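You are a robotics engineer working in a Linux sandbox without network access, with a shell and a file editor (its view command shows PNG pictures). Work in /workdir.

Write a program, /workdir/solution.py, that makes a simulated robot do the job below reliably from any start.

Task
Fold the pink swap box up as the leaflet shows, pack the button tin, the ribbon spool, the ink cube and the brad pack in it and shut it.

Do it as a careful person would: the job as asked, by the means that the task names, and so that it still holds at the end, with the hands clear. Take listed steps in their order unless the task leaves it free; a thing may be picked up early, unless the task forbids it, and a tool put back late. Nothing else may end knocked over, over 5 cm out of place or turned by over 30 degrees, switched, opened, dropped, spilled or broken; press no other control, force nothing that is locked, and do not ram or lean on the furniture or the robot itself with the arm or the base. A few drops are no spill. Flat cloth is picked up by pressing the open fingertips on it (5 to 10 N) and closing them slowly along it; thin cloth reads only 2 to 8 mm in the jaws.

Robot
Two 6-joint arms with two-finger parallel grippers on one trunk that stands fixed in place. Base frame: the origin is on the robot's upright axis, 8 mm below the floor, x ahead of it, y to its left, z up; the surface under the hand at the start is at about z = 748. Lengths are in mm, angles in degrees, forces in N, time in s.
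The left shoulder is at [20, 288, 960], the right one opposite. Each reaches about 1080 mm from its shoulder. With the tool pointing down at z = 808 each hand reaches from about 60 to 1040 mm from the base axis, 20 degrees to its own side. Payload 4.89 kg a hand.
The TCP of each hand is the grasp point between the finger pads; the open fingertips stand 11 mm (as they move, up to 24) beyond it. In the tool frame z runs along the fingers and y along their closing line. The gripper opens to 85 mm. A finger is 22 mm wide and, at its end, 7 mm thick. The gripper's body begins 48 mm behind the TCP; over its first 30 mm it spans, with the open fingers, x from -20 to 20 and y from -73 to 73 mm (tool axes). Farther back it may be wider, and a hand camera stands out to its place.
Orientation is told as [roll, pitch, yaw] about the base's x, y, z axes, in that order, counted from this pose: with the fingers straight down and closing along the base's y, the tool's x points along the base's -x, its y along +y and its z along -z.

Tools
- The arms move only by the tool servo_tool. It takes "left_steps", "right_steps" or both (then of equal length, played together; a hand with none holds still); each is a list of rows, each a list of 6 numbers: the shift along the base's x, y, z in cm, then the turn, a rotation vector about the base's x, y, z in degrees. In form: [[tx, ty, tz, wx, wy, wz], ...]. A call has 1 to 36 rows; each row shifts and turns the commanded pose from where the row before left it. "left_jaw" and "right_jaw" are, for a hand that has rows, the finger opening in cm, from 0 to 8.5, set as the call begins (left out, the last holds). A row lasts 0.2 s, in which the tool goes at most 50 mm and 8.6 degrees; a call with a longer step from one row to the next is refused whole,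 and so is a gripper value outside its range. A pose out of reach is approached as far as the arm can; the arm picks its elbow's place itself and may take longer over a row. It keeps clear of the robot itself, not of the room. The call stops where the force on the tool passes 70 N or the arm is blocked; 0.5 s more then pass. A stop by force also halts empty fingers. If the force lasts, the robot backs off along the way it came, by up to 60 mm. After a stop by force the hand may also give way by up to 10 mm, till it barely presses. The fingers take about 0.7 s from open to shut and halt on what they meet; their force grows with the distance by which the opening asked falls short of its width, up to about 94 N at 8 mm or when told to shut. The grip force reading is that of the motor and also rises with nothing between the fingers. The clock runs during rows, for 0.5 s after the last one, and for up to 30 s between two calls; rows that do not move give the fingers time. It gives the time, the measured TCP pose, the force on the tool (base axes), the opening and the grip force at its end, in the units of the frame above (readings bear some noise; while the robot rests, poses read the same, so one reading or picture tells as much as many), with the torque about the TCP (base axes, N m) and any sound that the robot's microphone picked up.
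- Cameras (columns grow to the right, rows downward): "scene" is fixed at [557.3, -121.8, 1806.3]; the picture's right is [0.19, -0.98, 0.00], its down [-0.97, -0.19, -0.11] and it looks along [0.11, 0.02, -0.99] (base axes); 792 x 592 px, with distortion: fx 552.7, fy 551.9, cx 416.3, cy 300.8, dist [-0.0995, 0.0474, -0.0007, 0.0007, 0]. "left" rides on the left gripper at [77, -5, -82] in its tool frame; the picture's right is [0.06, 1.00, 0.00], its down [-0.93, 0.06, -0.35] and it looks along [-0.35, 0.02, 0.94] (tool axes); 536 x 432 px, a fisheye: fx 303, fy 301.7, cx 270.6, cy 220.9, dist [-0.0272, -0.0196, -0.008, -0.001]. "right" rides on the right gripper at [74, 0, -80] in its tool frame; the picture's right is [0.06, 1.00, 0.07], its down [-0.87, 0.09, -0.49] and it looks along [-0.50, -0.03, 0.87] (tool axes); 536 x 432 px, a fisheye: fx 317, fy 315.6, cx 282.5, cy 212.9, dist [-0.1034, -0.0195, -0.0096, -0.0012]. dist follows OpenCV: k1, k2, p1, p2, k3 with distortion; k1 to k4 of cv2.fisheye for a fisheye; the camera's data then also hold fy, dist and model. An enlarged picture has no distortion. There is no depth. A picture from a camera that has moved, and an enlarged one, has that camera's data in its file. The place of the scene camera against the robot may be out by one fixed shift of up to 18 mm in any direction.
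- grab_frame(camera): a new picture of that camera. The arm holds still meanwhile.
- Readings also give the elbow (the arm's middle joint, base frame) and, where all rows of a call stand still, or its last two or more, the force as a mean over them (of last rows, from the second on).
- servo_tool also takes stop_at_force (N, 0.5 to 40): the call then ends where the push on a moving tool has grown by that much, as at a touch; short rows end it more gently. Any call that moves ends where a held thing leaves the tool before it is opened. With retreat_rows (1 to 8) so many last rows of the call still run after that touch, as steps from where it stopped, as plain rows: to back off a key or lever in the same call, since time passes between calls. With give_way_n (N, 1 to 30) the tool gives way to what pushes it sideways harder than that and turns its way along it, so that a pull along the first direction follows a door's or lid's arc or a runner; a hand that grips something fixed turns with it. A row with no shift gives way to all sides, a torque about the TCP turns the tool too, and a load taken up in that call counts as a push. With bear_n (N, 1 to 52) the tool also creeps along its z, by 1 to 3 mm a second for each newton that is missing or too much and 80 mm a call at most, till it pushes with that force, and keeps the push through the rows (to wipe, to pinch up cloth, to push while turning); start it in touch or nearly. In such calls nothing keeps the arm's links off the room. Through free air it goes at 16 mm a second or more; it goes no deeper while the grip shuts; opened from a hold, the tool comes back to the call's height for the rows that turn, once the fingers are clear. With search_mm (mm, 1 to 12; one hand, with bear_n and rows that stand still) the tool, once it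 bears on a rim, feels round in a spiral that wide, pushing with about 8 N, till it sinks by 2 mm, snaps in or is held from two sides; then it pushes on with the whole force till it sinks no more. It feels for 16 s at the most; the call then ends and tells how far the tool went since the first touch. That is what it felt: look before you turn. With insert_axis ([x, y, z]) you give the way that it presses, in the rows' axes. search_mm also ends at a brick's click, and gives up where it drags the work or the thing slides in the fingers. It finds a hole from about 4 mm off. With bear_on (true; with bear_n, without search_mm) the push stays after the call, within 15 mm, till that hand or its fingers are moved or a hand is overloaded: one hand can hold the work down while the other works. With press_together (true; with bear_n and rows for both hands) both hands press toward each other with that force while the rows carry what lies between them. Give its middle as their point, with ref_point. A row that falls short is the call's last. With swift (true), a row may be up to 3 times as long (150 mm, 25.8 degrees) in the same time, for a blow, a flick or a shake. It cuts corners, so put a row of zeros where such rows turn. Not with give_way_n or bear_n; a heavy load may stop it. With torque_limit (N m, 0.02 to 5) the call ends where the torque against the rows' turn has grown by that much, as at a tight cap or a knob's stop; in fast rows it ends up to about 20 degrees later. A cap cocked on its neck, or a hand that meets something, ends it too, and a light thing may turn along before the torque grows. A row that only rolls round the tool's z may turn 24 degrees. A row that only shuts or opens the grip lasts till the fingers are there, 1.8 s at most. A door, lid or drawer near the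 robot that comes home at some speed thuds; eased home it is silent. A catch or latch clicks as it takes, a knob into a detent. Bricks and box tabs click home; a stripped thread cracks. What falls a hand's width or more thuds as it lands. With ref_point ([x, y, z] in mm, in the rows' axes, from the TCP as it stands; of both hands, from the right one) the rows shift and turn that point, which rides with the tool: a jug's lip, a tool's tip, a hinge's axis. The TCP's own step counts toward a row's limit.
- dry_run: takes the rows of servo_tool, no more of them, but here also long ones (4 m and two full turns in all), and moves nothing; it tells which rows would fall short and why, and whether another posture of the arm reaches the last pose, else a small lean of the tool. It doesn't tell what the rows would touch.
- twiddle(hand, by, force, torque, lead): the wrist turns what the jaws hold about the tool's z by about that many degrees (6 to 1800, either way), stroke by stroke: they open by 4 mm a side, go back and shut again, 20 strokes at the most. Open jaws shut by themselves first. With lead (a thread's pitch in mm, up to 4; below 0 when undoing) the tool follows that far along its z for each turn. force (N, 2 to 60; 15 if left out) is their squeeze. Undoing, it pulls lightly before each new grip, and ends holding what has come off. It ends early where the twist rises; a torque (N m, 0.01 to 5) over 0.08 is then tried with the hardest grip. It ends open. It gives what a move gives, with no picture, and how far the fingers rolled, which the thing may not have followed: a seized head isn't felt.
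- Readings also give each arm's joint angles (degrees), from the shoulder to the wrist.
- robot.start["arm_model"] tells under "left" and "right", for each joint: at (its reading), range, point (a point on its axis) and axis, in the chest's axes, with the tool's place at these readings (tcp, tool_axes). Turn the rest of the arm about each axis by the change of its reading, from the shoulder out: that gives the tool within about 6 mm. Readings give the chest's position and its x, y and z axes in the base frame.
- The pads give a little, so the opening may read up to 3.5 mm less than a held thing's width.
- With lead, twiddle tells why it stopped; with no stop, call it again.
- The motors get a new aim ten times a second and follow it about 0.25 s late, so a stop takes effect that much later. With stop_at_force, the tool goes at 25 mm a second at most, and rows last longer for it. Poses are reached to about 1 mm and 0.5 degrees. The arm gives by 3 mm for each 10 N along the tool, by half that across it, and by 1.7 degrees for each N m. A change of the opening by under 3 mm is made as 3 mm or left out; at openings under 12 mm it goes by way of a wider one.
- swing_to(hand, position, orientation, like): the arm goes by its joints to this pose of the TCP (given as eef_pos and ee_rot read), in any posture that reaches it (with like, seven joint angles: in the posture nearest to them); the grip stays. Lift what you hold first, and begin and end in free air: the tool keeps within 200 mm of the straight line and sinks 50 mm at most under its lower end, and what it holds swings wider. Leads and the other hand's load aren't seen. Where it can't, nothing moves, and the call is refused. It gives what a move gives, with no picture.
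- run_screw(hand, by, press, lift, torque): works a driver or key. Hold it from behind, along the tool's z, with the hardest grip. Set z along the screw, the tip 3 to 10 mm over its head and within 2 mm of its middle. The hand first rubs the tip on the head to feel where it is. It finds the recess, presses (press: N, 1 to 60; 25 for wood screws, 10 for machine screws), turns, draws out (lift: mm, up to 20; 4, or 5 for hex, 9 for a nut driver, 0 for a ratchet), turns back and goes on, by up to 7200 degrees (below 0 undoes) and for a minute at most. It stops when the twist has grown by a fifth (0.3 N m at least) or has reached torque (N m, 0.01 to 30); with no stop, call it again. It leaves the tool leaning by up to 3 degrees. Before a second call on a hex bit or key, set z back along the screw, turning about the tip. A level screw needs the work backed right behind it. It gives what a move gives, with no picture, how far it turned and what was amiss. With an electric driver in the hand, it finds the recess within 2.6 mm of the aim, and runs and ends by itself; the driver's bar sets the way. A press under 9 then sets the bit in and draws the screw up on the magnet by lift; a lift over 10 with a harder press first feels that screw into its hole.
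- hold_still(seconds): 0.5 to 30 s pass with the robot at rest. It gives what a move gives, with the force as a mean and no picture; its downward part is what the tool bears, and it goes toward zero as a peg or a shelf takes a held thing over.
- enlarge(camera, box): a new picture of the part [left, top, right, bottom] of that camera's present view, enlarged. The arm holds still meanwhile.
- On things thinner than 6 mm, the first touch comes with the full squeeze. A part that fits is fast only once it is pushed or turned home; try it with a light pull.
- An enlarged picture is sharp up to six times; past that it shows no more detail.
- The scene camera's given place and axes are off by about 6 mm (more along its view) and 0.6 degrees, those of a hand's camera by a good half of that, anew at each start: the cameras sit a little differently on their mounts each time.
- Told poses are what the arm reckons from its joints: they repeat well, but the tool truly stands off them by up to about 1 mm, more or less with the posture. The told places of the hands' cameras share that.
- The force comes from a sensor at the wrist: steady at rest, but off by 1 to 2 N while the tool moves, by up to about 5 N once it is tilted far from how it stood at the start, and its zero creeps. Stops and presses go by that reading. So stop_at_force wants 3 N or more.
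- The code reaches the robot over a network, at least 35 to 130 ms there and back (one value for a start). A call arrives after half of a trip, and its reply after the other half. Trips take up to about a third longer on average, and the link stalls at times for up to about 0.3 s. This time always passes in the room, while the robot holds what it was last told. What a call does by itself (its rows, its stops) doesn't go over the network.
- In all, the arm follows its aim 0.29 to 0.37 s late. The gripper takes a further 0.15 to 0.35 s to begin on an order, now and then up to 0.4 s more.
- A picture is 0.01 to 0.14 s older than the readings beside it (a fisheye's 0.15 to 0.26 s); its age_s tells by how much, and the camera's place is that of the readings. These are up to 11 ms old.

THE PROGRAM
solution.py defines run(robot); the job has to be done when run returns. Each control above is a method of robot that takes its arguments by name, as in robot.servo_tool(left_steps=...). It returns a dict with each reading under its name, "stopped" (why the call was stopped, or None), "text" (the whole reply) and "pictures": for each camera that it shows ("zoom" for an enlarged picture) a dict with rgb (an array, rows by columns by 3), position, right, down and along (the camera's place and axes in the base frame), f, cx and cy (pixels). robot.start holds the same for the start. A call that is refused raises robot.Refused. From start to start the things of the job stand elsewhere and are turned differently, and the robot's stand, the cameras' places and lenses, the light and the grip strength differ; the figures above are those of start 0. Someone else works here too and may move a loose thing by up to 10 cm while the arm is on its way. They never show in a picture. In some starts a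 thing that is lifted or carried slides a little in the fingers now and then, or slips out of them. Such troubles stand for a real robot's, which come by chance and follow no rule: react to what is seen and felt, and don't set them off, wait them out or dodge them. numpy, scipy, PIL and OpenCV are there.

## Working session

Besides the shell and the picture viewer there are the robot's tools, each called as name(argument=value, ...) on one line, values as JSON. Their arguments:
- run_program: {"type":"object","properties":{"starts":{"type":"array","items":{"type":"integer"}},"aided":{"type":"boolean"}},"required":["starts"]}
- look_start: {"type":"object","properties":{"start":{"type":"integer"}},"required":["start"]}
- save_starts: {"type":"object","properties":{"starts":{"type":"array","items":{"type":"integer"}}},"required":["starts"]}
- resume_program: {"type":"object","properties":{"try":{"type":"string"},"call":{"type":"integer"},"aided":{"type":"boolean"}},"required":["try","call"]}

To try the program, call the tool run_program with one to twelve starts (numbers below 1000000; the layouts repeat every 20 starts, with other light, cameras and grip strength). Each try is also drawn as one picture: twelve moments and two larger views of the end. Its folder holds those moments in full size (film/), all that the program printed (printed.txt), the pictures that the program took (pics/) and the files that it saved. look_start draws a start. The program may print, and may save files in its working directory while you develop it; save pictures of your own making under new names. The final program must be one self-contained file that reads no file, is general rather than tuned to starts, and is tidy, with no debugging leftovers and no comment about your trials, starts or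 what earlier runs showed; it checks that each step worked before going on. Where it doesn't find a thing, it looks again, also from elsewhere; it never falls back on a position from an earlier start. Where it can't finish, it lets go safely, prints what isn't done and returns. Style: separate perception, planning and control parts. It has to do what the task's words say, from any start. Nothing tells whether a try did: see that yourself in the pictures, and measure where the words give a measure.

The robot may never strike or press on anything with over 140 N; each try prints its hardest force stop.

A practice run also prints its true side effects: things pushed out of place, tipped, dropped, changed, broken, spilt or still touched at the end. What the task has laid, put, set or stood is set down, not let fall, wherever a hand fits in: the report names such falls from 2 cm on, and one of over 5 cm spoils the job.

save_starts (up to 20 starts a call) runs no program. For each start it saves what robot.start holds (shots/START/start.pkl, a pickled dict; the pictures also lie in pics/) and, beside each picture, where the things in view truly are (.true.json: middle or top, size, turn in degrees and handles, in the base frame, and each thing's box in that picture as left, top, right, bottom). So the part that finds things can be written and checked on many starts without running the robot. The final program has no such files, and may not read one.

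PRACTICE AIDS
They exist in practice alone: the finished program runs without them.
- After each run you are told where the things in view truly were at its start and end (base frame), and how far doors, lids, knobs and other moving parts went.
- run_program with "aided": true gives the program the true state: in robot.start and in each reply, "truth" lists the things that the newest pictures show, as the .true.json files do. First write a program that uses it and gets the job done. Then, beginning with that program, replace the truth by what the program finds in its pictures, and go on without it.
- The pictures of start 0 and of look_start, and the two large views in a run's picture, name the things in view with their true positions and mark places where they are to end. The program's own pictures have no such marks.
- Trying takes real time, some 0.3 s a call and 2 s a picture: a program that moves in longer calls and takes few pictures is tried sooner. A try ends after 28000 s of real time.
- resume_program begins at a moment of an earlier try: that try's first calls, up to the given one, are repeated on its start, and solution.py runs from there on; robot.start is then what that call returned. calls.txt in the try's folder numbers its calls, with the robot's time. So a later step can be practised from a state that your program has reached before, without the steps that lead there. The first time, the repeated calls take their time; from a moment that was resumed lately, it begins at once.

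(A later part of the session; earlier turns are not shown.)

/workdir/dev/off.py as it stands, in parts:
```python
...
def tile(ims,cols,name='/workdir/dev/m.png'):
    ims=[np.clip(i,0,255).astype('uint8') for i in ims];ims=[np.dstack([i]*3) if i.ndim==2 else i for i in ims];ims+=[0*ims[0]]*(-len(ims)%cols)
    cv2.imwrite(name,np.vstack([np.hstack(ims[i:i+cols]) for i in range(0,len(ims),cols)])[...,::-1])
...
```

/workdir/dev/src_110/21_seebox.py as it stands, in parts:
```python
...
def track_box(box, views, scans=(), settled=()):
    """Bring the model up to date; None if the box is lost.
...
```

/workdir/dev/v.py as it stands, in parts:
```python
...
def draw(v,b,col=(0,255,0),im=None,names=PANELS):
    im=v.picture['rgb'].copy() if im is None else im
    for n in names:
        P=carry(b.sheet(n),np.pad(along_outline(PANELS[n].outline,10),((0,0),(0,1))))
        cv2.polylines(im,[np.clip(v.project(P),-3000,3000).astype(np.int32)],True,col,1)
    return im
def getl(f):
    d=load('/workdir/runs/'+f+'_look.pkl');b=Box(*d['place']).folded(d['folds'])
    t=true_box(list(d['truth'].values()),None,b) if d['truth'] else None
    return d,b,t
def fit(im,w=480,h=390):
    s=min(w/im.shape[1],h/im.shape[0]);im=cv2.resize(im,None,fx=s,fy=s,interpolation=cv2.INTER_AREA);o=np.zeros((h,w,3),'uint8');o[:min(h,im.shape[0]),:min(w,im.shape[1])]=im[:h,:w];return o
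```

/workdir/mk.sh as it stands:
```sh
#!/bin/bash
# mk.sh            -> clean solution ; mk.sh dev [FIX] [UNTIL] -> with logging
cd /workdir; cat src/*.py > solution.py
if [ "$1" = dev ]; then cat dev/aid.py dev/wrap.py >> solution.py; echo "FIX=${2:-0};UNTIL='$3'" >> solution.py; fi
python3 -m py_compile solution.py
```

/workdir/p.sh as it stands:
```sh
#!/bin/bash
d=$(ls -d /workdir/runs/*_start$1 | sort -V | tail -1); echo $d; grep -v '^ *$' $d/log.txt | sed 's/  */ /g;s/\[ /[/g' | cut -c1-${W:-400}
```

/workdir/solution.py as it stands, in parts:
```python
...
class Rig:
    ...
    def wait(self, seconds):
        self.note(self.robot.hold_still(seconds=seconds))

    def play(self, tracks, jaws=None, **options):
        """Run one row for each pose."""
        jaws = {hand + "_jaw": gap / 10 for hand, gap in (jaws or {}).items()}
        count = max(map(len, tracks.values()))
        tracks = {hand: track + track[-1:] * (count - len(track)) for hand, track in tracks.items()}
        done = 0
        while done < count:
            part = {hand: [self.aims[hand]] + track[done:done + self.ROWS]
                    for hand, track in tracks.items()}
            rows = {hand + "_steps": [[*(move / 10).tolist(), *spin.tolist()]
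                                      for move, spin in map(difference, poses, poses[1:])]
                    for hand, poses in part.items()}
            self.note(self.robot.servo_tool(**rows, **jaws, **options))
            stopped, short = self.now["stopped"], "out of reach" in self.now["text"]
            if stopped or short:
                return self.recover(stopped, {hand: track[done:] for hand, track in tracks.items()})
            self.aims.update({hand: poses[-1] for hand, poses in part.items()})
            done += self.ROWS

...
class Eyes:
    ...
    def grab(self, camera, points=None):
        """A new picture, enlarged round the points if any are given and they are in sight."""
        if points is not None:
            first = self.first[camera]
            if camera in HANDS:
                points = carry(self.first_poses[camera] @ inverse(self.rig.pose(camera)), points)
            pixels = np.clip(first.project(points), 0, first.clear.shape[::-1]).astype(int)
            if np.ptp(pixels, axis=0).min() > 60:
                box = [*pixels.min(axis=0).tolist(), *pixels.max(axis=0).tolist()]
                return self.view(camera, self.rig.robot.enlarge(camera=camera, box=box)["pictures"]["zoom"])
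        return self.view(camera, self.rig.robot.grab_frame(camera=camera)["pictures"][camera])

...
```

```bash
cd /workdir && ./mk.sh dev 0 raise_back && tail -1 solution.py; ls runs/110_start401/pics | wc -l; awk '{print $1,$2,$4}' runs/110_start401/calls.txt | sed -n '140,260p' | sed 's/servo_tool/s/;s/grab_frame/G/;s/enlarge/E/;s/hold_still/H/' | awk '{printf "%s%s ", ($3=="s"?"":$1":"$2), $3}'
```

```text
FIX=0;UNTIL='raise_back'
212
s s s 143:270.4E 144:270.5E 145:270.6E s 147:274.2G 148:274.3G s s s s s s s s 157:295.0H s s s 161:301.2E 162:301.3E 163:301.4E s 165:305.8G 166:305.9G s s s s s s s s s s s s s s s s s s s s s s s s s s s s 195:348.2E 196:348.3E 197:348.4E s 199:350.4E 200:350.5E 201:350.6E s 203:355.4G 204:355.5G s s s s s s s s s s s s s s s s s s s s s 226:396.4E 227:396.5E 228:396.6E s 230:398.6E 231:398.7E 232:398.8E s 234:404.1G 235:404.2G s s s s s s s s s s s s s s s s s s s s s 257:444.3E 258:444.4E 259:444.5E s 
```

run_program(starts=[401,407], aided=true)

```text
start 401: the program ran to its end; ended at 585 s after 344 calls; force stops 1, the hardest at 70 N; side effects: none; picture: runs/111_start401/film.png
truly, at the start (base frame, mm): pink swap box middle [570.0, 82.0, 737.0], turned 7.0 degrees; button tin middle [551.0, -240.0, 751.0], turned -163.0 degrees; pink swap box inside top [570.0, 84.0, 738.0], turned 7.0 degrees; ribbon spool middle [431.0, -270.0, 751.0], turned -162.0 degrees; ink cube middle [487.0, -202.0, 751.0], turned -45.0 degrees; brad pack middle [519.0, -313.0, 751.0], turned 20.0 degrees; supplies board middle [508.0, -251.0, 738.0], turned 156.0 degrees; pink swap box left side middle [454.0, 68.0, 737.0], turned to 0.0 degrees (shut 90.0, open 0.0); pink swap box front wall middle [583.0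, -24.0, 737.0], turned to -0.0 degrees (shut 90.0, open 0.0); pink swap box back wall middle [557.0, 188.0, 737.0], turned to -0.0 degrees (shut 90.0, open 0.0); pink swap box wall top middle [586.0, -52.0, 737.0], turned to -0.0 degrees (shut 90.0, open 0.0); pink swap box right side middle [686.0, 97.0, 737.0], turned to 0.0 degrees (shut 90.0, open 0.0); pink swap box left front ear middle [467.0, -38.0, 737.0], turned to -0.0 degrees (shut 90.0, open 0.0); pink swap box left back ear middle [441.0, 174.0, 737.0], turned to 0.0 degrees (shut 90.0, open 0.0); pink swap box inner wall middle [590.0, -79.0, 737.0], turned to -0.0 degrees (shut 90.0, open 0.0); pink swap box right front ear middle [699.0, -10.0, 737.0], turned to -0.0 degrees (shut 90.0, open 0.0)
truly, at the end (base frame, mm): pink swap box middle [575.0, 95.0, 737.0], turned 6.0 degrees; button tin middle [551.0, -240.0, 751.0], turned -163.0 degrees; pink swap box inside top [575.0, 96.0, 738.0], turned 6.0 degrees; ribbon spool middle [431.0, -270.0, 751.0], turned -162.0 degrees; ink cube middle [487.0, -202.0, 751.0], turned -45.0 degrees; brad pack middle [519.0, -313.0, 751.0], turned 20.0 degrees; pink swap box inner wall middle [586.0, 0.0, 796.0], turned to 80.4 degrees (shut 90.0, open 0.0); pink swap box wall top middle [587.0, -19.0, 779.0], turned to 13.5 degrees (shut 90.0, open 0.0); pink swap box left back ear middle [504.0, 167.0, 762.0], turned to 88.5 degrees (shut 90.0, open 0.0); pink swap box left front ear middle [522.0, 9.0, 762.0], turned to 88.0 degrees (shut 90.0, open 0.0); pink swap box left lid wing middle [448.0, 294.0, 737.0], turned to 0.3 degrees (shut 90.0, open 0.0); pink swap box front wall middle [586.0, -2.0, 757.0], turned to 51.6 degrees (shut 90.0, open 0.0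); pink swap box left side middle [484.0, 85.0, 762.0], turned to 90.0 degrees (shut 90.0, open 0.0); pink swap box back wall middle [564.0, 201.0, 737.0], turned to 0.1 degrees (shut 90.0, open 0.0); pink swap box lid middle [554.0, 302.0, 737.0], turned to -0.1 degrees (shut 90.0, open 0.0); pink swap box right back ear middle [629.0, 181.0, 761.0], turned to 86.9 degrees (shut 90.0, open 0.0)
truly, parts that move: pink swap box left side turns from 90 (shut) to 0 (open) degrees: 0 at the start, 0 to 158.6 on the way, 90 at the end; pink swap box front wall turns from 90 (shut) to 0 (open) degrees: -0 at the start, -0 to 90.5 on the way, 51.6 at the end; pink swap box back wall turns from 90 (shut) to 0 (open) degrees: -0 at the start, -1.3 to 5.5 on the way, 0.1 at the end; pink swap box wall top turns from 90 (shut) to 0 (open) degrees: -0 at the start, -5.6 to 98.7 on the way, 13.5 at the end; pink swap box right side turns from 90 (shut) to 0 (open) degrees: 0 at the start, 0 to 158.5 on the way, 91.9 at the end; pink swap box left front ear turns from 90 (shut) to 0 (open) degrees: -0 at the start, -71.3 to 150.3 on the way, 88 at the end; pink swap box left back ear turns from 90 (shut) to 0 (open) degrees: 0 at the start, -71.3 to 152.5 on the way, 88.5 at the end; pink swap box inner wall turns from 90 (shut) to 0 (open) degrees: -0 at the start, -0 to 137.5 on the way, 80.4 at the end
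Stopped: the tabs wedge on the base. Not done: lock the front wall over the ears; raise the back wall; fold the lid's wings and flap; pack the button tin; pack the ribbon spool; pack the ink cube; pack the brad pack; shut the box.

start 407: the program ran to its end; ended at 464 s after 229 calls; force stops 0; side effects: none; picture: runs/111_start407/film.png
truly, at the start (base frame, mm): pink swap box middle [679.0, -21.0, 731.0], turned -33.0 degrees; button tin middle [634.0, -370.0, 745.0], turned -161.0 degrees; pink swap box inside top [680.0, -19.0, 733.0], turned -33.0 degrees; ribbon spool middle [752.0, -381.0, 745.0], turned -21.0 degrees; ink cube middle [744.0, -321.0, 745.0], turned -60.0 degrees; brad pack middle [690.0, -459.0, 745.0], turned -147.0 degrees; pink swap box left side middle [582.0, 43.0, 731.0], turned to 0.0 degrees (shut 90.0, open 0.0); pink swap box left back ear middle [640.0, 132.0, 731.0], turned to 0.0 degrees (shut 90.0, open 0.0); pink swap box left front ear middle [523.0, -47.0, 731.0], turned to -0.0 degrees (shut 90.0, open 0.0); pink swap box back wall middle [738.0, 69.0, 731.0], turned to -0.0 degrees (shut 90.0, open 0.0); pink swap box front wall middle [621.0, -110.0, 731.0], turned to -0.0 degrees (shut 90.0, open 0.0); pink swap box left lid wing middle [707.0, 215.0, 731.0], turned to 0.0 degrees (shut 90.0, open 0.0); supplies board middle [716.0, -378.0, 733.0], turned 118.0 degrees; pink swap box wall top middle [605.0, -134.0, 731.0], turned to -0.0 degrees (shut 90.0, open 0.0); pink swap box inner wall middle [590.0, -157.0, 731.0], turned to -0.0 degrees (shut 90.0, open 0.0); pink swap box lid middle [794.0, 154.0, 731.0], turned to 0.0 degrees (shut 90.0, open 0.0)
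truly, at the end (base frame, mm): pink swap box middle [686.0, -21.0, 732.0], turned -35.0 degrees; button tin middle [634.0, -370.0, 745.0], turned -161.0 degrees; pink swap box inside top [687.0, -20.0, 733.0], turned -35.0 degrees; ribbon spool middle [752.0, -381.0, 745.0], turned -21.0 degrees; ink cube middle [744.0, -321.0, 745.0], turned -60.0 degrees; brad pack middle [690.0, -459.0, 745.0], turned -147.0 degrees; pink swap box wall top middle [641.0, -86.0, 782.0], turned to 88.9 degrees (shut 90.0, open 0.0); pink swap box left side middle [611.0, 30.0, 757.0], turned to 91.4 degrees (shut 90.0, open 0.0); pink swap box front wall middle [640.0, -89.0, 757.0], turned to 89.4 degrees (shut 90.0, open 0.0); pink swap box inner wall middle [644.0, -83.0, 757.0], turned to 90.3 degrees (shut 90.0, open 0.0); pink swap box left front ear middle [591.0, -51.0, 756.0], turned to 89.6 degrees (shut 90.0, open 0.0); pink swap box left back ear middle [679.0, 80.0, 756.0], turned to 87.4 degrees (shut 90.0, open 0.0); pink swap box right front ear middle [692.0, -121.0, 756.0], turned to 89.6 degrees (shut 90.0, open 0.0); pink swap box left lid wing middle [718.0, 213.0, 732.0], turned to 0.0 degrees (shut 90.0, open 0.0); pink swap box right side middle [761.0, -73.0, 757.0], turned to 91.4 degrees (shut 90.0, open 0.0); pink swap box back wall middle [746.0, 67.0, 732.0], turned to -0.2 degrees (shut 90.0, open 0.0)
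truly, parts that move: pink swap box left side turns from 90 (shut) to 0 (open) degrees: 0 at the start, 0 to 160.1 on the way, 91.4 at the end; pink swap box left back ear turns from 90 (shut) to 0 (open) degrees: 0 at the start, -75.9 to 150.1 on the way, 87.4 at the end; pink swap box left front ear turns from 90 (shut) to 0 (open) degrees: -0 at the start, -76 to 149.5 on the way, 89.6 at the end; pink swap box back wall turns from 90 (shut) to 0 (open) degrees: -0 at the start, -0.6 to -0 on the way, -0.2 at the end; pink swap box front wall turns from 90 (shut) to 0 (open) degrees: -0 at the start, -0 to 90.5 on the way, 89.4 at the end; pink swap box left lid wing turns from 90 (shut) to 0 (open) degrees: 0 at the start, 0 to 0 on the way, 0 at the end; pink swap box wall top turns from 90 (shut) to 0 (open) degrees: -0 at the start, -0 to 97.9 on the way, 88.9 at the end; pink swap box inner wall turns from 90 (shut) to 0 (open) degrees: -0 at the start, -0 to 113.1 on the way, 90.3 at the end
Stopped: enough. Not done: raise the back wall; fold the lid's wings and flap; pack the button tin; pack the ribbon spool; pack the ink cube; pack the brad pack; shut the box.
```

```bash
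cd /workdir && W=520 ./p.sh 401 | sed -n '1,3p;/^# raise_front/,/^# lock_front 3/p'; W=170 ./p.sh 407 | sed -n '1,22p'
```

```text
/workdir/runs/111_start401
# get_ready t=0 c0 press l 17N I1 bra [0.9 -0. 0.6] I2 ink [2.9 2. 0. ] I3 rib None I4 rib None I5 but None I6 but None I7 rib [-2.1 -0. ] I8 but [-3.1 2. ]
 L9 0.97 
# raise_front t=272 c146 gl 1.3 0.65 stage 34 press l 28N brace [0 -1 -2] feel -1.3mm 3.7N feel 0.0mm 8.1N dwell 34N 3N iw=16 wt=78 fw=82 r: [0 1 0] 
 L18 0.95 fw=45 wt=48(+6) iw=0(-6)
# lock_front t=304 c164 gl 0.8 0.86 stage 11 press l 25N r:near+roll+turn [0 1 7] t0 fw=90 wt=98 iw=33 
 STOP@174 stopped in row 12 (right hand): the force on the tool passed its limit at 70 N (the readings are from after the stop); the commanded pose is now the measured one []
 r:clasp+rock [-3 0 3] t0 fw=90 wt=67 iw=113 r:open+leave [0 1 0] t0 fw=52 wt=54 iw=64 BLOCKED stopped in row 12 (right hand): the force on the tool passed its limit at 70 N (the readings are from after the stop); the commanded pose is now the measured one
 L19 0.92 fw=51 wt=74(+19) iw=44(-19) lfe=104(+16) rfe=93
# lock_front 1 t=342 c187 
 L20 0.94 wt=52 iw=71(+7) lfe=105(+16)
 gl 1.1 0.92 stage 10 press l 25N r:near+roll+turn [-2 0 0] t0 fw=80 wt=-3 iw=126 r:clasp+rock [0 0 5] t2 fw=82 wt=-4 iw=129 r:clasp+rock [1 1 4] t2 fw=82 wt=-4 iw=129 r:clasp+rock [-1 4 3] t2 fw=82 wt=-4 iw=129 r:open+leave [0 1 1] t0 fw=52 wt=15 iw=80 BLOCKED the tabs wedge on the base
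 L21 0.91 wt=34(+18) iw=78 lfe=106(+14) rfe=89
# lock_front 2 t=389 c218 
 L22 0.95 wt=36(+21) iw=61(-19) lfe=105(+13)
 gl 0.4 0.95 stage 12 press l 26N r:near+roll+turn [5 -5 0] t1 fw=75 wt=-5 iw=125 r:clasp+rock [-1 2 10] t4 fw=74 wt=-4 iw=124 r:clasp+rock [-3 2 10] t4 fw=74 wt=-4 iw=124 r:clasp+rock [-2 3 10] t3 fw=75 wt=-4 iw=124 r:open+leave [0 1 1] t0 fw=52 wt=15 iw=80 BLOCKED the tabs wedge on the base
 L23 0.94 wt=40(+25) iw=58(-23) lfe=103(+15)
# lock_front 3 t=437 c249 
/workdir/runs/111_start407
# get_ready t=0 c0 press r 14N I1 bra [1.4 0.1 0.7] I2 ink [1.4 0.2 -0.3] I3 rib [-0.6 1.1] I4 but [0.4 1.1]
 L5 0.95 
# raise_side 0 t=29 c23 gl 0.4 0.97 stage 37 press r 26N brace [-2 1 -2] feel 0.0mm 4.1N feel -0.2mm 11.9N dwell 16N 36N ls=160 lfe=-76 lbe=-76 l: [0 1 -1] 
 L6 0.95 ls=94 lfe=-44 lbe=-41
# raise_side 1 t=70 c45 gl 0.8 0.98 stage 35 press l 37N brace [-1 1 1] feel 0.0mm 2.1N feel 0.0mm 8.8N dwell 37N 11N rs=159 rbe=-72 rfe=-72 r: [0 0 -1] 
 L7 0.93 rs=93 rfe=-40 rbe=-38
# fold_ear left front ear t=110 c66 gl 0.2 0.96 stage 37 press r 26N dwell 1N 27N lfe=149 ls=84 l: [0 1 -1] 
 L8 0.93 ls=84 lfe=1(-86)
# fold_ear left front ear 1 t=144 c79 gl 0.5 0.90 stage 37 press r 33N dwell 1N 34N lfe=148 l: [0 1 -1] 
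 L9 0.93 lfe=1(-87)
# fold_ear left front ear 2 t=177 c93 gl 0.1 0.90 stage 37 press r 28N dwell 1N 29N lfe=150 l: [0 1 -1] 
 L10 0.92 lfe=1(-88)
# fold_ear left front ear 3 t=209 c106 gl 0.3 0.90 stage 37 press r 28N dwell 1N 28N lfe=148 l: [0 1 -1] 
 L11 0.93 lfe=93(+4)
# fold_ear left back ear t=243 c119 gl 0.7 0.94 stage 39 press r 34N dwell 2N 36N lbe=150 lfe=89 l: [0 1 -1] 
 L12 0.92 lfe=94(+4) lbe=88
# fold_ear right front ear t=278 c133 gl 0.9 0.96 stage 39 press l 34N dwell 34N 1N rfe=149 rs=83 lfe=89 r: [0 0 -2] 
 L13 0.90 rs=84 lfe=94(+4) rfe=89
# fold_ear right back ear t=312 c147 gl 0.5 0.95 stage 27 press l 27N dwell 28N 1N rbe=154 rs=87 lfe=89 r: [-1 0 0] 
 L14 0.92 rs=86 lfe=94(+4) rbe=90
# square_side left side t=346 c160 gl 0.3 0.98 stage 38 press r 28N dwell 15N 28N ls=92 lfe=89 l: [-1 0 0] 
```

```bash
cd /workdir && cat src/21_seebox.py | sed -n '1,215p'; python3 - <<'P'
exec(open('/workdir/dev/v.py').read())
d,b,t=getl('111_start407/008')
f=track_box(b,d['views'],d['scans'],d['settled'])
ims=[fit(draw(v,f,(0,255,0),draw(v,t,(0,0,255),names=['left front ear']),names=['left front ear'])) for v in d['views']]
tile(ims,3)
P
```

```text
# ======================================================================================
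# Perception: the box
# ======================================================================================
# The card's faces are pink and its cut edges grey, so the model is fitted to the lines
# along which pink ends.

SURE, CERTAIN = 0.55, 0.75
Rim = namedtuple("Rim", "flat outward cut")
Marks = namedtuple("Marks", "panel flat place across along")


def panel_rim(name, stride=8.0):
    corners = at_height(PANELS[name].outline)
    flat, outward = [], []
    for start, end in zip(corners, np.roll(corners, -1, axis=0)):
        count = int(np.linalg.norm(end - start) / stride)
        flat += [start + (end - start) * (k + 0.5) / count for k in range(count)]
        outward += [np.cross(unit(end - start), Z)] * count
    flat, outward = np.array(flat), np.array(outward)
    joined = [other for other in PANELS if other == PANELS[name].parent or name == PANELS[other].parent]
    crease = np.any([on_panel(other, flat + outward) for other in joined], axis=0)
    return Rim(flat + outward * crease[:, None], outward, ~crease)


RIMS = {name: panel_rim(name) for name in PANELS}


def family(names):
    """The panels and all that hang on them."""
    children = [name for name in PANELS if PANELS[name].parent in names and name not in names]
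    return family([*names, *children]) if children else list(names)


def first_hit(sheets, eye, points):
    """How far behind each point its line of sight first meets card; infinite if it meets none."""
    depth = np.full(len(points), np.inf)
    for name, sheet in sheets.items():
        start, ends = carry(inverse(sheet), eye), carry(inverse(sheet), points)
        part = start[2] / (start[2] - ends[:, 2] + 1e-9)
        hit = on_panel(name, start + part[:, None] * (ends - start)) & (part > 0)
        depth = np.where(hit, np.minimum(depth, part), depth)
    return (depth - 1) * np.linalg.norm(points - eye, axis=1)


def rim_marks(sheets, eye):
    """Marks round the faces that a camera sees, and how wide the cut edge beside each looks."""
    parts = []
    for name, sheet in sheets.items():
        rim = RIMS[name]
        flat = rim.flat + Z * CARD / 2 * np.sign((eye - sheet[:3, 3]) @ sheet[:3, 2])
        place, outward = carry(sheet, flat), rim.outward @ sheet[:3, :3].T
        sight, along = unit(place - eye), np.cross(sheet[:3, 2], outward)
        across = unit(np.cross(along, sight))
        face = (across * outward).sum(axis=1, keepdims=True)
        edge = -CARD * rim.cut * (sight * outward).sum(axis=1)
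        panel = np.full(len(flat), list(PANELS).index(name))
        columns = panel, flat, place, across * np.sign(face), along, edge
        parts.append([column[np.abs(face[:, 0]) > 0.1] for column in columns])
    *columns, edge = map(np.concatenate, zip(*parts))
    return Marks(*columns), edge


def visible_marks(box, view, names):
    """The marks of these panels which nothing hides and beyond which no pink follows."""
    sheets, eye = {name: box.sheet(name) for name in PANELS}, view.pose[:3, 3]
    marks, edge = rim_marks({name: sheets[name] for name in names}, eye)
    inner, outer = marks.place - 2.5 * marks.across, marks.place + 4 * marks.across
    within, beyond = first_hit(sheets, eye, np.vstack([inner, outer])).reshape(2, -1)
    keep = (within > -8) & (np.isinf(beyond) | (beyond > 0) & (edge > 1.5))
    keep &= view.shows(inner) & view.shows(outer)
    return Marks(*(column[keep] for column in marks))


def edge_offsets(view, marks, reach):
    """How far from each mark the pink ends, and how plainly."""
    offsets = np.arange(-reach - 2, reach + 2.1, 0.5)
    probes = (marks.place[:, None, None] + offsets[:, None] * marks.across[:, None, None]
              + np.array([-3, -1, 1, 3])[:, None, None] * marks.along[:, None, None])
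    profile = view.sample(view.pinkness, probes).mean(axis=1)
    fall = -8 * ndimage.gaussian_filter1d(profile, 2.0, order=1, mode="nearest")
    best = (fall * np.exp(-0.5 * (offsets / reach) ** 2))[:, 1:-1].argmax(axis=1)
    before, top, after = (fall[np.arange(len(best)), best + k] for k in range(3))
    fraction = np.clip(0.5 * (after - before) / np.maximum(2 * top - before - after, 1e-6), -2, 2)
    return offsets[best + 1] + 0.5 * fraction, top


class BoxFit:
    """Fits the box's place and folds, and on request the cameras' mounts, to some views."""

    def __init__(self, box, views, folds=(), names=PANELS, height=0.05, mounts=()):
        self.box, self.views, self.names = box.moved(), views, names
        self.folds, self.cameras = list(folds), list(mounts)
        loose = {"scene": [8.0, 8.0, 10.0, 0.6, 0.6, 0.6]}
        self.slack = np.hstack([[50, 50, height, 20], [10] * len(folds)]
                               + [loose.get(camera, [3.5] * 3 + [0.35] * 3) for camera in self.cameras])
        known = [box.place, [box.folds[name] for name in folds]]
        self.values = np.hstack(known + [views[0].mounts[camera] for camera in self.cameras])
        self.prior = np.hstack(known + [np.zeros(6)] * len(self.cameras))

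    def apply(self, values):
        self.box.place, folds, mounts = np.split(values, [4, 4 + len(self.folds)])
        self.box.folds.update(zip(self.folds, folds))
        self.views[0].mounts.update(zip(self.cameras, mounts.reshape(-1, 6)))

    def misses(self, values, matches):
        self.apply(values)
        sheets = np.array([self.box.sheet(name) for name in PANELS])
        misses = []
        for view, marks, target, normal in matches:
            sheet = sheets[marks.panel]
            place = np.einsum("kij,kj->ki", sheet[:, :3, :3], marks.flat) + sheet[:, :3, 3]
            misses.append(((view.project(place) - target) * normal).sum(axis=1))
        return np.concatenate(misses)

    def step(self, reach):
        matches, plain = [], []
        for view in self.views:
            marks = visible_marks(self.box, view, self.names)
            offset, fall = edge_offsets(view, marks, reach)
            pixel = view.project(marks.place)
            normal = view.project(marks.place + marks.across) - pixel
            matches.append((view, marks, pixel + offset[:, None] * normal,
                            normal / (normal ** 2).sum(axis=1, keepdims=True)))
            plain.append(np.clip(4 * fall - 0.5, 0, 1))
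        miss = self.misses(self.values, matches)
        slopes = np.array([self.misses(self.values + nudge, matches) - miss
                           for nudge in 0.01 * np.eye(len(self.values))]) / 0.01
        weighted = slopes * np.concatenate(plain) / (1 + (3 * miss / reach) ** 2) / 4
        self.values = self.values - np.linalg.solve(
            weighted @ slopes.T + np.diag(self.slack ** -2.0),
            weighted @ miss + (self.values - self.prior) / self.slack ** 2)
        self.apply(self.values)

    def run(self, reaches=(8, 5, 3, 3)):
        for reach in reaches:
            self.step(reach)
        return self.box


def agreement(box, views, names=PANELS):
    """The share of these panels' rims at which the pictures show the pink to end."""
    found = [edge_offsets(view, visible_marks(box, view, names), 4) for view in views]
    offset, fall = map(np.concatenate, zip(*found))
    return ((np.abs(offset) < 2.5) & (fall > 0.15)).sum() / (len(fall) + 3)


def rim_scores(sheets, view, probe):
    """For each shape that some panels may take, how plainly the pink ends at their rims."""
    scores = 0.0
    for name, sheet in sheets.items():
        axes, normal = sheet[:, :3, :3].transpose(0, 2, 1), sheet[:, None, :3, 2]
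        middle, outward = RIMS[name].flat @ axes + sheet[:, None, :3, 3], RIMS[name].outward @ axes
        sight = middle - view.pose[:3, 3]
        side = -np.sign((sight * normal).sum(axis=-1, keepdims=True))
        across = side * unit(np.cross(sight, np.cross(normal, outward)))
        place = middle + side * normal * CARD / 2
        inner, outer = place - (probe + 0.5) * across, place + probe * across
        fall = view.sample(view.pinkness, inner) - view.sample(view.pinkness, outer)
        scores += (fall * view.shows(place)).sum(axis=1)
    return scores


def cover_scores(box, sheets, view, shrink=4):
    """For each shape that some panels may take, the area of pink less other colours that they add."""
    def outlines(name, sheet):
        rim = at_height(along_outline(PANELS[name].outline, 60.0))
        pixels = view.project(rim @ sheet[:, :3, :3].transpose(0, 2, 1) + sheet[:, None, :3, 3])
        return np.rint(np.clip(pixels, -4000, 4000) / shrink).astype(np.int32)

    def filled(polygons):
        mask = np.zeros(gain.shape, np.float32)
        for polygon in polygons:
            cv2.fillPoly(mask, [polygon], 1.0)
        return mask

    gain = ((2 * view.pinkness - 1) * view.clear)[::shrink, ::shrink]
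    gain *= 1 - filled(outlines(name, box.sheet(name)[None])[0] for name in PANELS if name not in sheets)
    cell = shrink * np.linalg.norm(view.pose[:3, 3] - box.place[:3]) / view.picture["f"]
    shapes = zip(*(outlines(name, sheet) for name, sheet in sheets.items()))
    return cell ** 2 * np.array([np.vdot(gain, filled(polygons)) for polygons in shapes])


def scan_folds(box, views, ranges):
    """Try out all the given fold angles and keep those which agree best with the pictures.

    Where these tell little, the angles that the model has already are preferred.
    """
    names = family(ranges)
    extent = max(sum(PANELS[name].length for name in names if name not in WINGS + EARS), 50)
    probe = max(1.5, extent * np.radians(max(angles.step for angles in ranges.values())) / 2)
    shapes = [box.folded(dict(zip(ranges, angles))) for angles in itertools.product(*ranges.values())]
    sheets = {name: np.array([shape.sheet(name) for shape in shapes]) for name in names}
    scores = sum(rim_scores(sheets, view, probe) + cover_scores(box, sheets, view) / 100 for view in views)
    surprise = [max(abs(shape.folds[name] - box.folds[name]) for name in ranges) / 12 for shape in shapes]
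    return shapes[(scores + 3 * np.exp(-np.square(surprise))).argmax()]


def lid_fold(box, views):
    """The fold of a nearly shut lid: that at which all views agree best on where its label is."""
    label = level_grid(PANEL_POINTS["lid"].mean(axis=0) - CARD / 2 * Z, 64, 1.5)

    def likeness(fold):
        points = carry(box.folded({"lid": fold}).sheet("lid"), label)
        prints = [(view.sample(view.pinkness, points) - 0.5) * view.shows(points) for view in views]
        return sum(np.vdot(*pair) for pair in itertools.combinations(prints, 2))

    return max(range(60, 102), key=likeness)


def search_box(box, views, half, yaws, cell=4.0):
    """Find the box in its present shape anywhere within half of its place."""
    grid = level_grid(box.place[:3], half + 340, cell)
    fields = []
    for view in views:
        slope = np.array(np.gradient(blur(view.sample(view.chroma @ PINKWARD, grid), 1.5)))
```

View /workdir/dev/m.png

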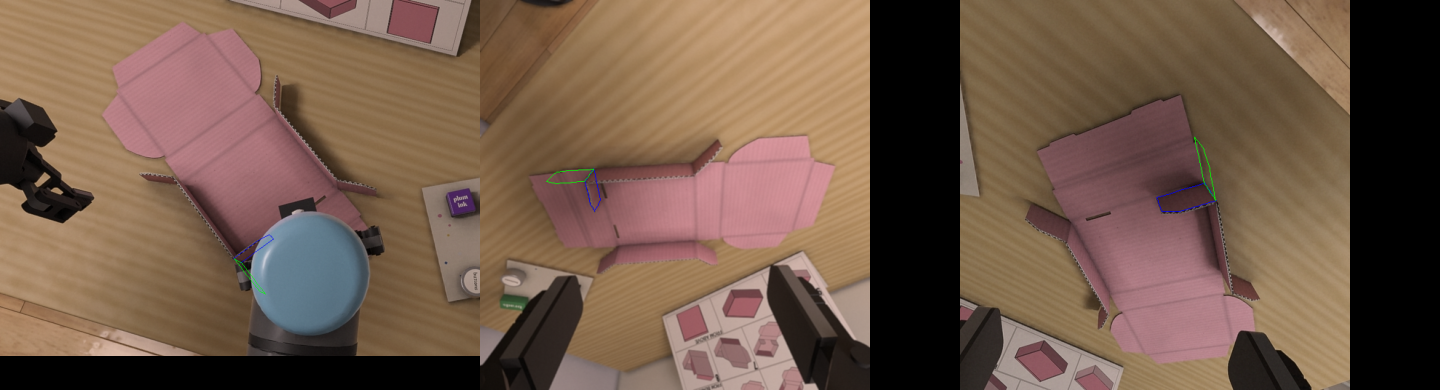

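```bash
cd /workdir && sed -n '215,300p' src/21_seebox.py; cat dev/t_all.py; ls runs/*/*_look.pkl | wc -l; ls -d runs/*/ | sed 's/runs.//;s/_.*//' | uniq -c | awk '$1>3{printf "%s:%s ",$2,$1}'; nproc
```

```text
        slope = np.array(np.gradient(blur(view.sample(view.chroma @ PINKWARD, grid), 1.5)))
        slope *= ndimage.binary_erosion(view.shows(grid), iterations=3) / np.hypot(np.hypot(*slope), 0.1)
        fields.append(-blur(np.gradient(slope[0], axis=0) + np.gradient(slope[1], axis=1), 1.0))
    best = -np.inf, box
    for yaw in yaws:
        shape, score = box.moved(yaw=yaw), 0.0
        for view, field in zip(views, fields):
            shadow = np.zeros((181, 181), np.float32)
            for name, panel in PANELS.items():
                corners = view.cast(carry(shape.sheet(name), at_height(panel.outline)), box.place[2])
                cells = (corners - box.place[:3])[:, 1::-1] / cell + 90
                cv2.fillPoly(shadow, [np.rint(cells).astype(np.int32)], 1.0)
            score = score + correlate(field, shadow)
        if score.max() > best[0]:
            best = score.max(), shape.moved(*(grid[peak(score)] - box.place[:3])[:2])
    return best[1]


def track_box(box, views, scans=(), settled=()):
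    """Bring the model up to date; None if the box is lost.

    The scans give the folds that may have changed much; the settled ones cannot have changed.
    """
    loose = family([name for ranges in scans for name in ranges])
    firm = [name for name in PANELS if name not in loose]
    bent = [name for name in firm if abs(box.folds.get(name, 0)) > 10 and name not in settled]
    found = BoxFit(box, views, bent, firm).run((10, 6, 3))
    if agreement(found, views, firm) < CERTAIN:
        moved = BoxFit(search_box(box, views, 140, range(-60, 61, 4)), views, bent, firm).run((10, 6, 3))
        found = max(found, moved, key=lambda fit: agreement(fit, views, firm))
        if agreement(found, views, firm) < SURE:
            return None
    scanned, free = found, bent + [name for name in loose if name not in settled]
    for ranges in scans:
        scanned = scan_folds(scanned, views, ranges)
    fits = [BoxFit(shape, views, free).run() for shape in dict.fromkeys((scanned, found))]
    return max(fits, key=lambda fit: agreement(fit, views, loose or firm))


exec(open('/workdir/dev/off.py').read())
from multiprocessing import Pool
def one(n):
    job=Job(Fake(tr.start(n)));b=job.bench;t=true_box(list(tr.truth(n).values()))
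    try: b.find_blank(10.0,list(b.eyes.first.values()))
    except Exception as e: return n,None
    v=b.eyes.first['scene'];L=find_leaflet(v,b.box);T=tr.truth(n);its=[Item(k,np.array([*T[k]['centre'][:2],b.table+6]),T[k]['yaw']) for k in SUPPLIES if k in T]
    G=find_table(v,b.box,(L,find_board(v,b.box,its))) if L is not None and its else None
    ar=lambda o:0 if o is None else round(cv2.contourArea(o.astype('f4'))/1000)
    return n,(round(agreement(b.box,list(b.eyes.first.values())),2),ar(L),ar(G))
R=dict(Pool(2).map(one,sorted(int(os.path.basename(d)) for d in glob.glob('shots/*'))));pickle.dump(R,open(sys.argv[1],'wb'))
if sys.argv[2:]:
    O=pickle.load(open(sys.argv[2],'rb'))
    for n in R:
        if not R[n] or not O[n] or (abs(np.subtract(R[n],O[n]))>(.06,8,15)).any(): print(n,np.array(O[n]).tolist(),np.array(R[n]).tolist())
print('agr min',min(r[0] for r in R.values() if r),'no leaflet',[n for n,r in R.items() if not r or not r[1]])
2471
045:4 052:4 061:4 062:6 071:10 074:11 079:10 087:12 088:8 096:10 097:10 100:8 104:8 109:7 110:10 2
```

```bash
cd /workdir && ls src dev | head -100 && wc -l src/* && cat src/21_seebox.py
```

```text
dev:
aid.py
blank.png
col.py
ed.py
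ev.py
ev2.py
ev3.py
exp.py
lay.py
layouts.png
leaf.png
lib0.py
m.png
main1.py
misses.py
mk_itemset.py
mock.py
mock2.py
mont.py
off.py
ops0.py
ops1.py
plan_view.py
r.png
rect0.py
res.py
scenes.pkl
scenes0.png
scenes12.png
scenes18.png
scenes6.png
scenesB.png
solution_097.py
solution_110.py
src_097
src_104
src_110
st.py
t1.py
t2.py
t3.py
t97.py
t_all.py
t_along.py
t_items.py
t_items2.py
t_lid.py
t_look.py
t_look2.py
t_shut.py
t_table.py
t_wing.py
tr.py
v.py
wrap.py
x_hook.py
x_lock.py
x_shut.py
x_tuck.py
x_wing.py
x_wing2.py

src:
00_head.py
10_models.py
20_see.py
21_seebox.py
22_seethings.py
30_routes.py
40_plan.py
50_rig.py
55_eyes.py
60_job.py
   116 src/00_head.py
   220 src/10_models.py
   103 src/20_see.py
   253 src/21_seebox.py
   143 src/22_seethings.py
   417 src/30_routes.py
   340 src/40_plan.py
   231 src/50_rig.py
    41 src/55_eyes.py
   551 src/60_job.py
  2415 total
# ======================================================================================
# Perception: the box
# ======================================================================================
# The card's faces are pink and its cut edges grey, so the model is fitted to the lines
# along which pink ends.

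SURE, CERTAIN = 0.55, 0.75
Rim = namedtuple("Rim", "flat outward cut")
Marks = namedtuple("Marks", "panel flat place across along")


def panel_rim(name, stride=8.0):
    corners = at_height(PANELS[name].outline)
    flat, outward = [], []
    for start, end in zip(corners, np.roll(corners, -1, axis=0)):
        count = int(np.linalg.norm(end - start) / stride)
        flat += [start + (end - start) * (k + 0.5) / count for k in range(count)]
        outward += [np.cross(unit(end - start), Z)] * count
    flat, outward = np.array(flat), np.array(outward)
    joined = [other for other in PANELS if other == PANELS[name].parent or name == PANELS[other].parent]
    crease = np.any([on_panel(other, flat + outward) for other in joined], axis=0)
    return Rim(flat + outward * crease[:, None], outward, ~crease)


RIMS = {name: panel_rim(name) for name in PANELS}


def family(names):
    """The panels and all that hang on them."""
    children = [name for name in PANELS if PANELS[name].parent in names and name not in names]
    return family([*names, *children]) if children else list(names)


def first_hit(sheets, eye, points):
    """How far behind each point its line of sight first meets card; infinite if it meets none."""
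    depth = np.full(len(points), np.inf)
    for name, sheet in sheets.items():
        start, ends = carry(inverse(sheet), eye), carry(inverse(sheet), points)
        part = start[2] / (start[2] - ends[:, 2] + 1e-9)
        hit = on_panel(name, start + part[:, None] * (ends - start)) & (part > 0)
        depth = np.where(hit, np.minimum(depth, part), depth)
    return (depth - 1) * np.linalg.norm(points - eye, axis=1)


def rim_marks(sheets, eye):
    """Marks round the faces that a camera sees, and how wide the cut edge beside each looks."""
    parts = []
    for name, sheet in sheets.items():
        rim = RIMS[name]
        flat = rim.flat + Z * CARD / 2 * np.sign((eye - sheet[:3, 3]) @ sheet[:3, 2])
        place, outward = carry(sheet, flat), rim.outward @ sheet[:3, :3].T
        sight, along = unit(place - eye), np.cross(sheet[:3, 2], outward)
        across = unit(np.cross(along, sight))
        face = (across * outward).sum(axis=1, keepdims=True)
        edge = -CARD * rim.cut * (sight * outward).sum(axis=1)
        panel = np.full(len(flat), list(PANELS).index(name))
        columns = panel, flat, place, across * np.sign(face), along, edge
        parts.append([column[np.abs(face[:, 0]) > 0.1] for column in columns])
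    *columns, edge = map(np.concatenate, zip(*parts))
    return Marks(*columns), edge


def visible_marks(box, view, names):
    """The marks of these panels which nothing hides and beyond which no pink follows."""
    sheets, eye = {name: box.sheet(name) for name in PANELS}, view.pose[:3, 3]
    marks, edge = rim_marks({name: sheets[name] for name in names}, eye)
    inner, outer = marks.place - 2.5 * marks.across, marks.place + 4 * marks.across
    within, beyond = first_hit(sheets, eye, np.vstack([inner, outer])).reshape(2, -1)
    keep = (within > -8) & (np.isinf(beyond) | (beyond > 0) & (edge > 1.5))
    keep &= view.shows(inner) & view.shows(outer)
    return Marks(*(column[keep] for column in marks))


def edge_offsets(view, marks, reach):
    """How far from each mark the pink ends, and how plainly."""
    offsets = np.arange(-reach - 2, reach + 2.1, 0.5)
    probes = (marks.place[:, None, None] + offsets[:, None] * marks.across[:, None, None]
              + np.array([-3, -1, 1, 3])[:, None, None] * marks.along[:, None, None])
    profile = view.sample(view.pinkness, probes).mean(axis=1)
    fall = -8 * ndimage.gaussian_filter1d(profile, 2.0, order=1, mode="nearest")
    best = (fall * np.exp(-0.5 * (offsets / reach) ** 2))[:, 1:-1].argmax(axis=1)
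    before, top, after = (fall[np.arange(len(best)), best + k] for k in range(3))
    fraction = np.clip(0.5 * (after - before) / np.maximum(2 * top - before - after, 1e-6), -2, 2)
    return offsets[best + 1] + 0.5 * fraction, top


class BoxFit:
    """Fits the box's place and folds, and on request the cameras' mounts, to some views."""

    def __init__(self, box, views, folds=(), names=PANELS, height=0.05, mounts=()):
        self.box, self.views, self.names = box.moved(), views, names
        self.folds, self.cameras = list(folds), list(mounts)
        loose = {"scene": [8.0, 8.0, 10.0, 0.6, 0.6, 0.6]}
        self.slack = np.hstack([[50, 50, height, 20], [10] * len(folds)]
                               + [loose.get(camera, [3.5] * 3 + [0.35] * 3) for camera in self.cameras])
        known = [box.place, [box.folds[name] for name in folds]]
        self.values = np.hstack(known + [views[0].mounts[camera] for camera in self.cameras])
        self.prior = np.hstack(known + [np.zeros(6)] * len(self.cameras))

    def apply(self, values):
        self.box.place, folds, mounts = np.split(values, [4, 4 + len(self.folds)])
        self.box.folds.update(zip(self.folds, folds))
        self.views[0].mounts.update(zip(self.cameras, mounts.reshape(-1, 6)))

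    def misses(self, values, matches):
        self.apply(values)
        sheets = np.array([self.box.sheet(name) for name in PANELS])
        misses = []
        for view, marks, target, normal in matches:
            sheet = sheets[marks.panel]
            place = np.einsum("kij,kj->ki", sheet[:, :3, :3], marks.flat) + sheet[:, :3, 3]
            misses.append(((view.project(place) - target) * normal).sum(axis=1))
        return np.concatenate(misses)

    def step(self, reach):
        matches, plain = [], []
        for view in self.views:
            marks = visible_marks(self.box, view, self.names)
            offset, fall = edge_offsets(view, marks, reach)
            pixel = view.project(marks.place)
            normal = view.project(marks.place + marks.across) - pixel
            matches.append((view, marks, pixel + offset[:, None] * normal,
                            normal / (normal ** 2).sum(axis=1, keepdims=True)))
            plain.append(np.clip(4 * fall - 0.5, 0, 1))
        miss = self.misses(self.values, matches)
        slopes = np.array([self.misses(self.values + nudge, matches) - miss
                           for nudge in 0.01 * np.eye(len(self.values))]) / 0.01
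        weighted = slopes * np.concatenate(plain) / (1 + (3 * miss / reach) ** 2) / 4
        self.values = self.values - np.linalg.solve(
            weighted @ slopes.T + np.diag(self.slack ** -2.0),
            weighted @ miss + (self.values - self.prior) / self.slack ** 2)
        self.apply(self.values)

    def run(self, reaches=(8, 5, 3, 3)):
        for reach in reaches:
            self.step(reach)
        return self.box


def agreement(box, views, names=PANELS):
    """The share of these panels' rims at which the pictures show the pink to end."""
    found = [edge_offsets(view, visible_marks(box, view, names), 4) for view in views]
    offset, fall = map(np.concatenate, zip(*found))
    return ((np.abs(offset) < 2.5) & (fall > 0.15)).sum() / (len(fall) + 3)


def rim_scores(sheets, view, probe):
    """For each shape that some panels may take, how plainly the pink ends at their rims."""
    scores = 0.0
    for name, sheet in sheets.items():
        axes, normal = sheet[:, :3, :3].transpose(0, 2, 1), sheet[:, None, :3, 2]
        middle, outward = RIMS[name].flat @ axes + sheet[:, None, :3, 3], RIMS[name].outward @ axes
        sight = middle - view.pose[:3, 3]
        side = -np.sign((sight * normal).sum(axis=-1, keepdims=True))
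        across = side * unit(np.cross(sight, np.cross(normal, outward)))
        place = middle + side * normal * CARD / 2
        inner, outer = place - (probe + 0.5) * across, place + probe * across
        fall = view.sample(view.pinkness, inner) - view.sample(view.pinkness, outer)
        scores += (fall * view.shows(place)).sum(axis=1)
    return scores


def cover_scores(box, sheets, view, shrink=4):
    """For each shape that some panels may take, the area of pink less other colours that they add."""
    def outlines(name, sheet):
        rim = at_height(along_outline(PANELS[name].outline, 60.0))
        pixels = view.project(rim @ sheet[:, :3, :3].transpose(0, 2, 1) + sheet[:, None, :3, 3])
        return np.rint(np.clip(pixels, -4000, 4000) / shrink).astype(np.int32)

    def filled(polygons):
        mask = np.zeros(gain.shape, np.float32)
        for polygon in polygons:
            cv2.fillPoly(mask, [polygon], 1.0)
        return mask

    gain = ((2 * view.pinkness - 1) * view.clear)[::shrink, ::shrink]
    gain *= 1 - filled(outlines(name, box.sheet(name)[None])[0] for name in PANELS if name not in sheets)
    cell = shrink * np.linalg.norm(view.pose[:3, 3] - box.place[:3]) / view.picture["f"]
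    shapes = zip(*(outlines(name, sheet) for name, sheet in sheets.items()))
    return cell ** 2 * np.array([np.vdot(gain, filled(polygons)) for polygons in shapes])


def scan_folds(box, views, ranges):
    """Try out all the given fold angles and keep those which agree best with the pictures.

    Where these tell little, the angles that the model has already are preferred.
    """
    names = family(ranges)
    extent = max(sum(PANELS[name].length for name in names if name not in WINGS + EARS), 50)
    probe = max(1.5, extent * np.radians(max(angles.step for angles in ranges.values())) / 2)
    shapes = [box.folded(dict(zip(ranges, angles))) for angles in itertools.product(*ranges.values())]
    sheets = {name: np.array([shape.sheet(name) for shape in shapes]) for name in names}
    scores = sum(rim_scores(sheets, view, probe) + cover_scores(box, sheets, view) / 100 for view in views)
    surprise = [max(abs(shape.folds[name] - box.folds[name]) for name in ranges) / 12 for shape in shapes]
    return shapes[(scores + 3 * np.exp(-np.square(surprise))).argmax()]


def lid_fold(box, views):
    """The fold of a nearly shut lid: that at which all views agree best on where its label is."""
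    label = level_grid(PANEL_POINTS["lid"].mean(axis=0) - CARD / 2 * Z, 64, 1.5)

    def likeness(fold):
        points = carry(box.folded({"lid": fold}).sheet("lid"), label)
        prints = [(view.sample(view.pinkness, points) - 0.5) * view.shows(points) for view in views]
        return sum(np.vdot(*pair) for pair in itertools.combinations(prints, 2))

    return max(range(60, 102), key=likeness)


def search_box(box, views, half, yaws, cell=4.0):
    """Find the box in its present shape anywhere within half of its place."""
    grid = level_grid(box.place[:3], half + 340, cell)
    fields = []
    for view in views:
        slope = np.array(np.gradient(blur(view.sample(view.chroma @ PINKWARD, grid), 1.5)))
        slope *= ndimage.binary_erosion(view.shows(grid), iterations=3) / np.hypot(np.hypot(*slope), 0.1)
        fields.append(-blur(np.gradient(slope[0], axis=0) + np.gradient(slope[1], axis=1), 1.0))
    best = -np.inf, box
    for yaw in yaws:
        shape, score = box.moved(yaw=yaw), 0.0
        for view, field in zip(views, fields):
            shadow = np.zeros((181, 181), np.float32)
            for name, panel in PANELS.items():
                corners = view.cast(carry(shape.sheet(name), at_height(panel.outline)), box.place[2])
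                cells = (corners - box.place[:3])[:, 1::-1] / cell + 90
                cv2.fillPoly(shadow, [np.rint(cells).astype(np.int32)], 1.0)
            score = score + correlate(field, shadow)
        if score.max() > best[0]:
            best = score.max(), shape.moved(*(grid[peak(score)] - box.place[:3])[:2])
    return best[1]


def track_box(box, views, scans=(), settled=()):
    """Bring the model up to date; None if the box is lost.

    The scans give the folds that may have changed much; the settled ones cannot have changed.
    """
    loose = family([name for ranges in scans for name in ranges])
    firm = [name for name in PANELS if name not in loose]
    bent = [name for name in firm if abs(box.folds.get(name, 0)) > 10 and name not in settled]
    found = BoxFit(box, views, bent, firm).run((10, 6, 3))
    if agreement(found, views, firm) < CERTAIN:
        moved = BoxFit(search_box(box, views, 140, range(-60, 61, 4)), views, bent, firm).run((10, 6, 3))
        found = max(found, moved, key=lambda fit: agreement(fit, views, firm))
        if agreement(found, views, firm) < SURE:
            return None
    scanned, free = found, bent + [name for name in loose if name not in settled]
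    for ranges in scans:
        scanned = scan_folds(scanned, views, ranges)
    fits = [BoxFit(shape, views, free).run() for shape in dict.fromkeys((scanned, found))]
    return max(fits, key=lambda fit: agreement(fit, views, loose or firm))
```

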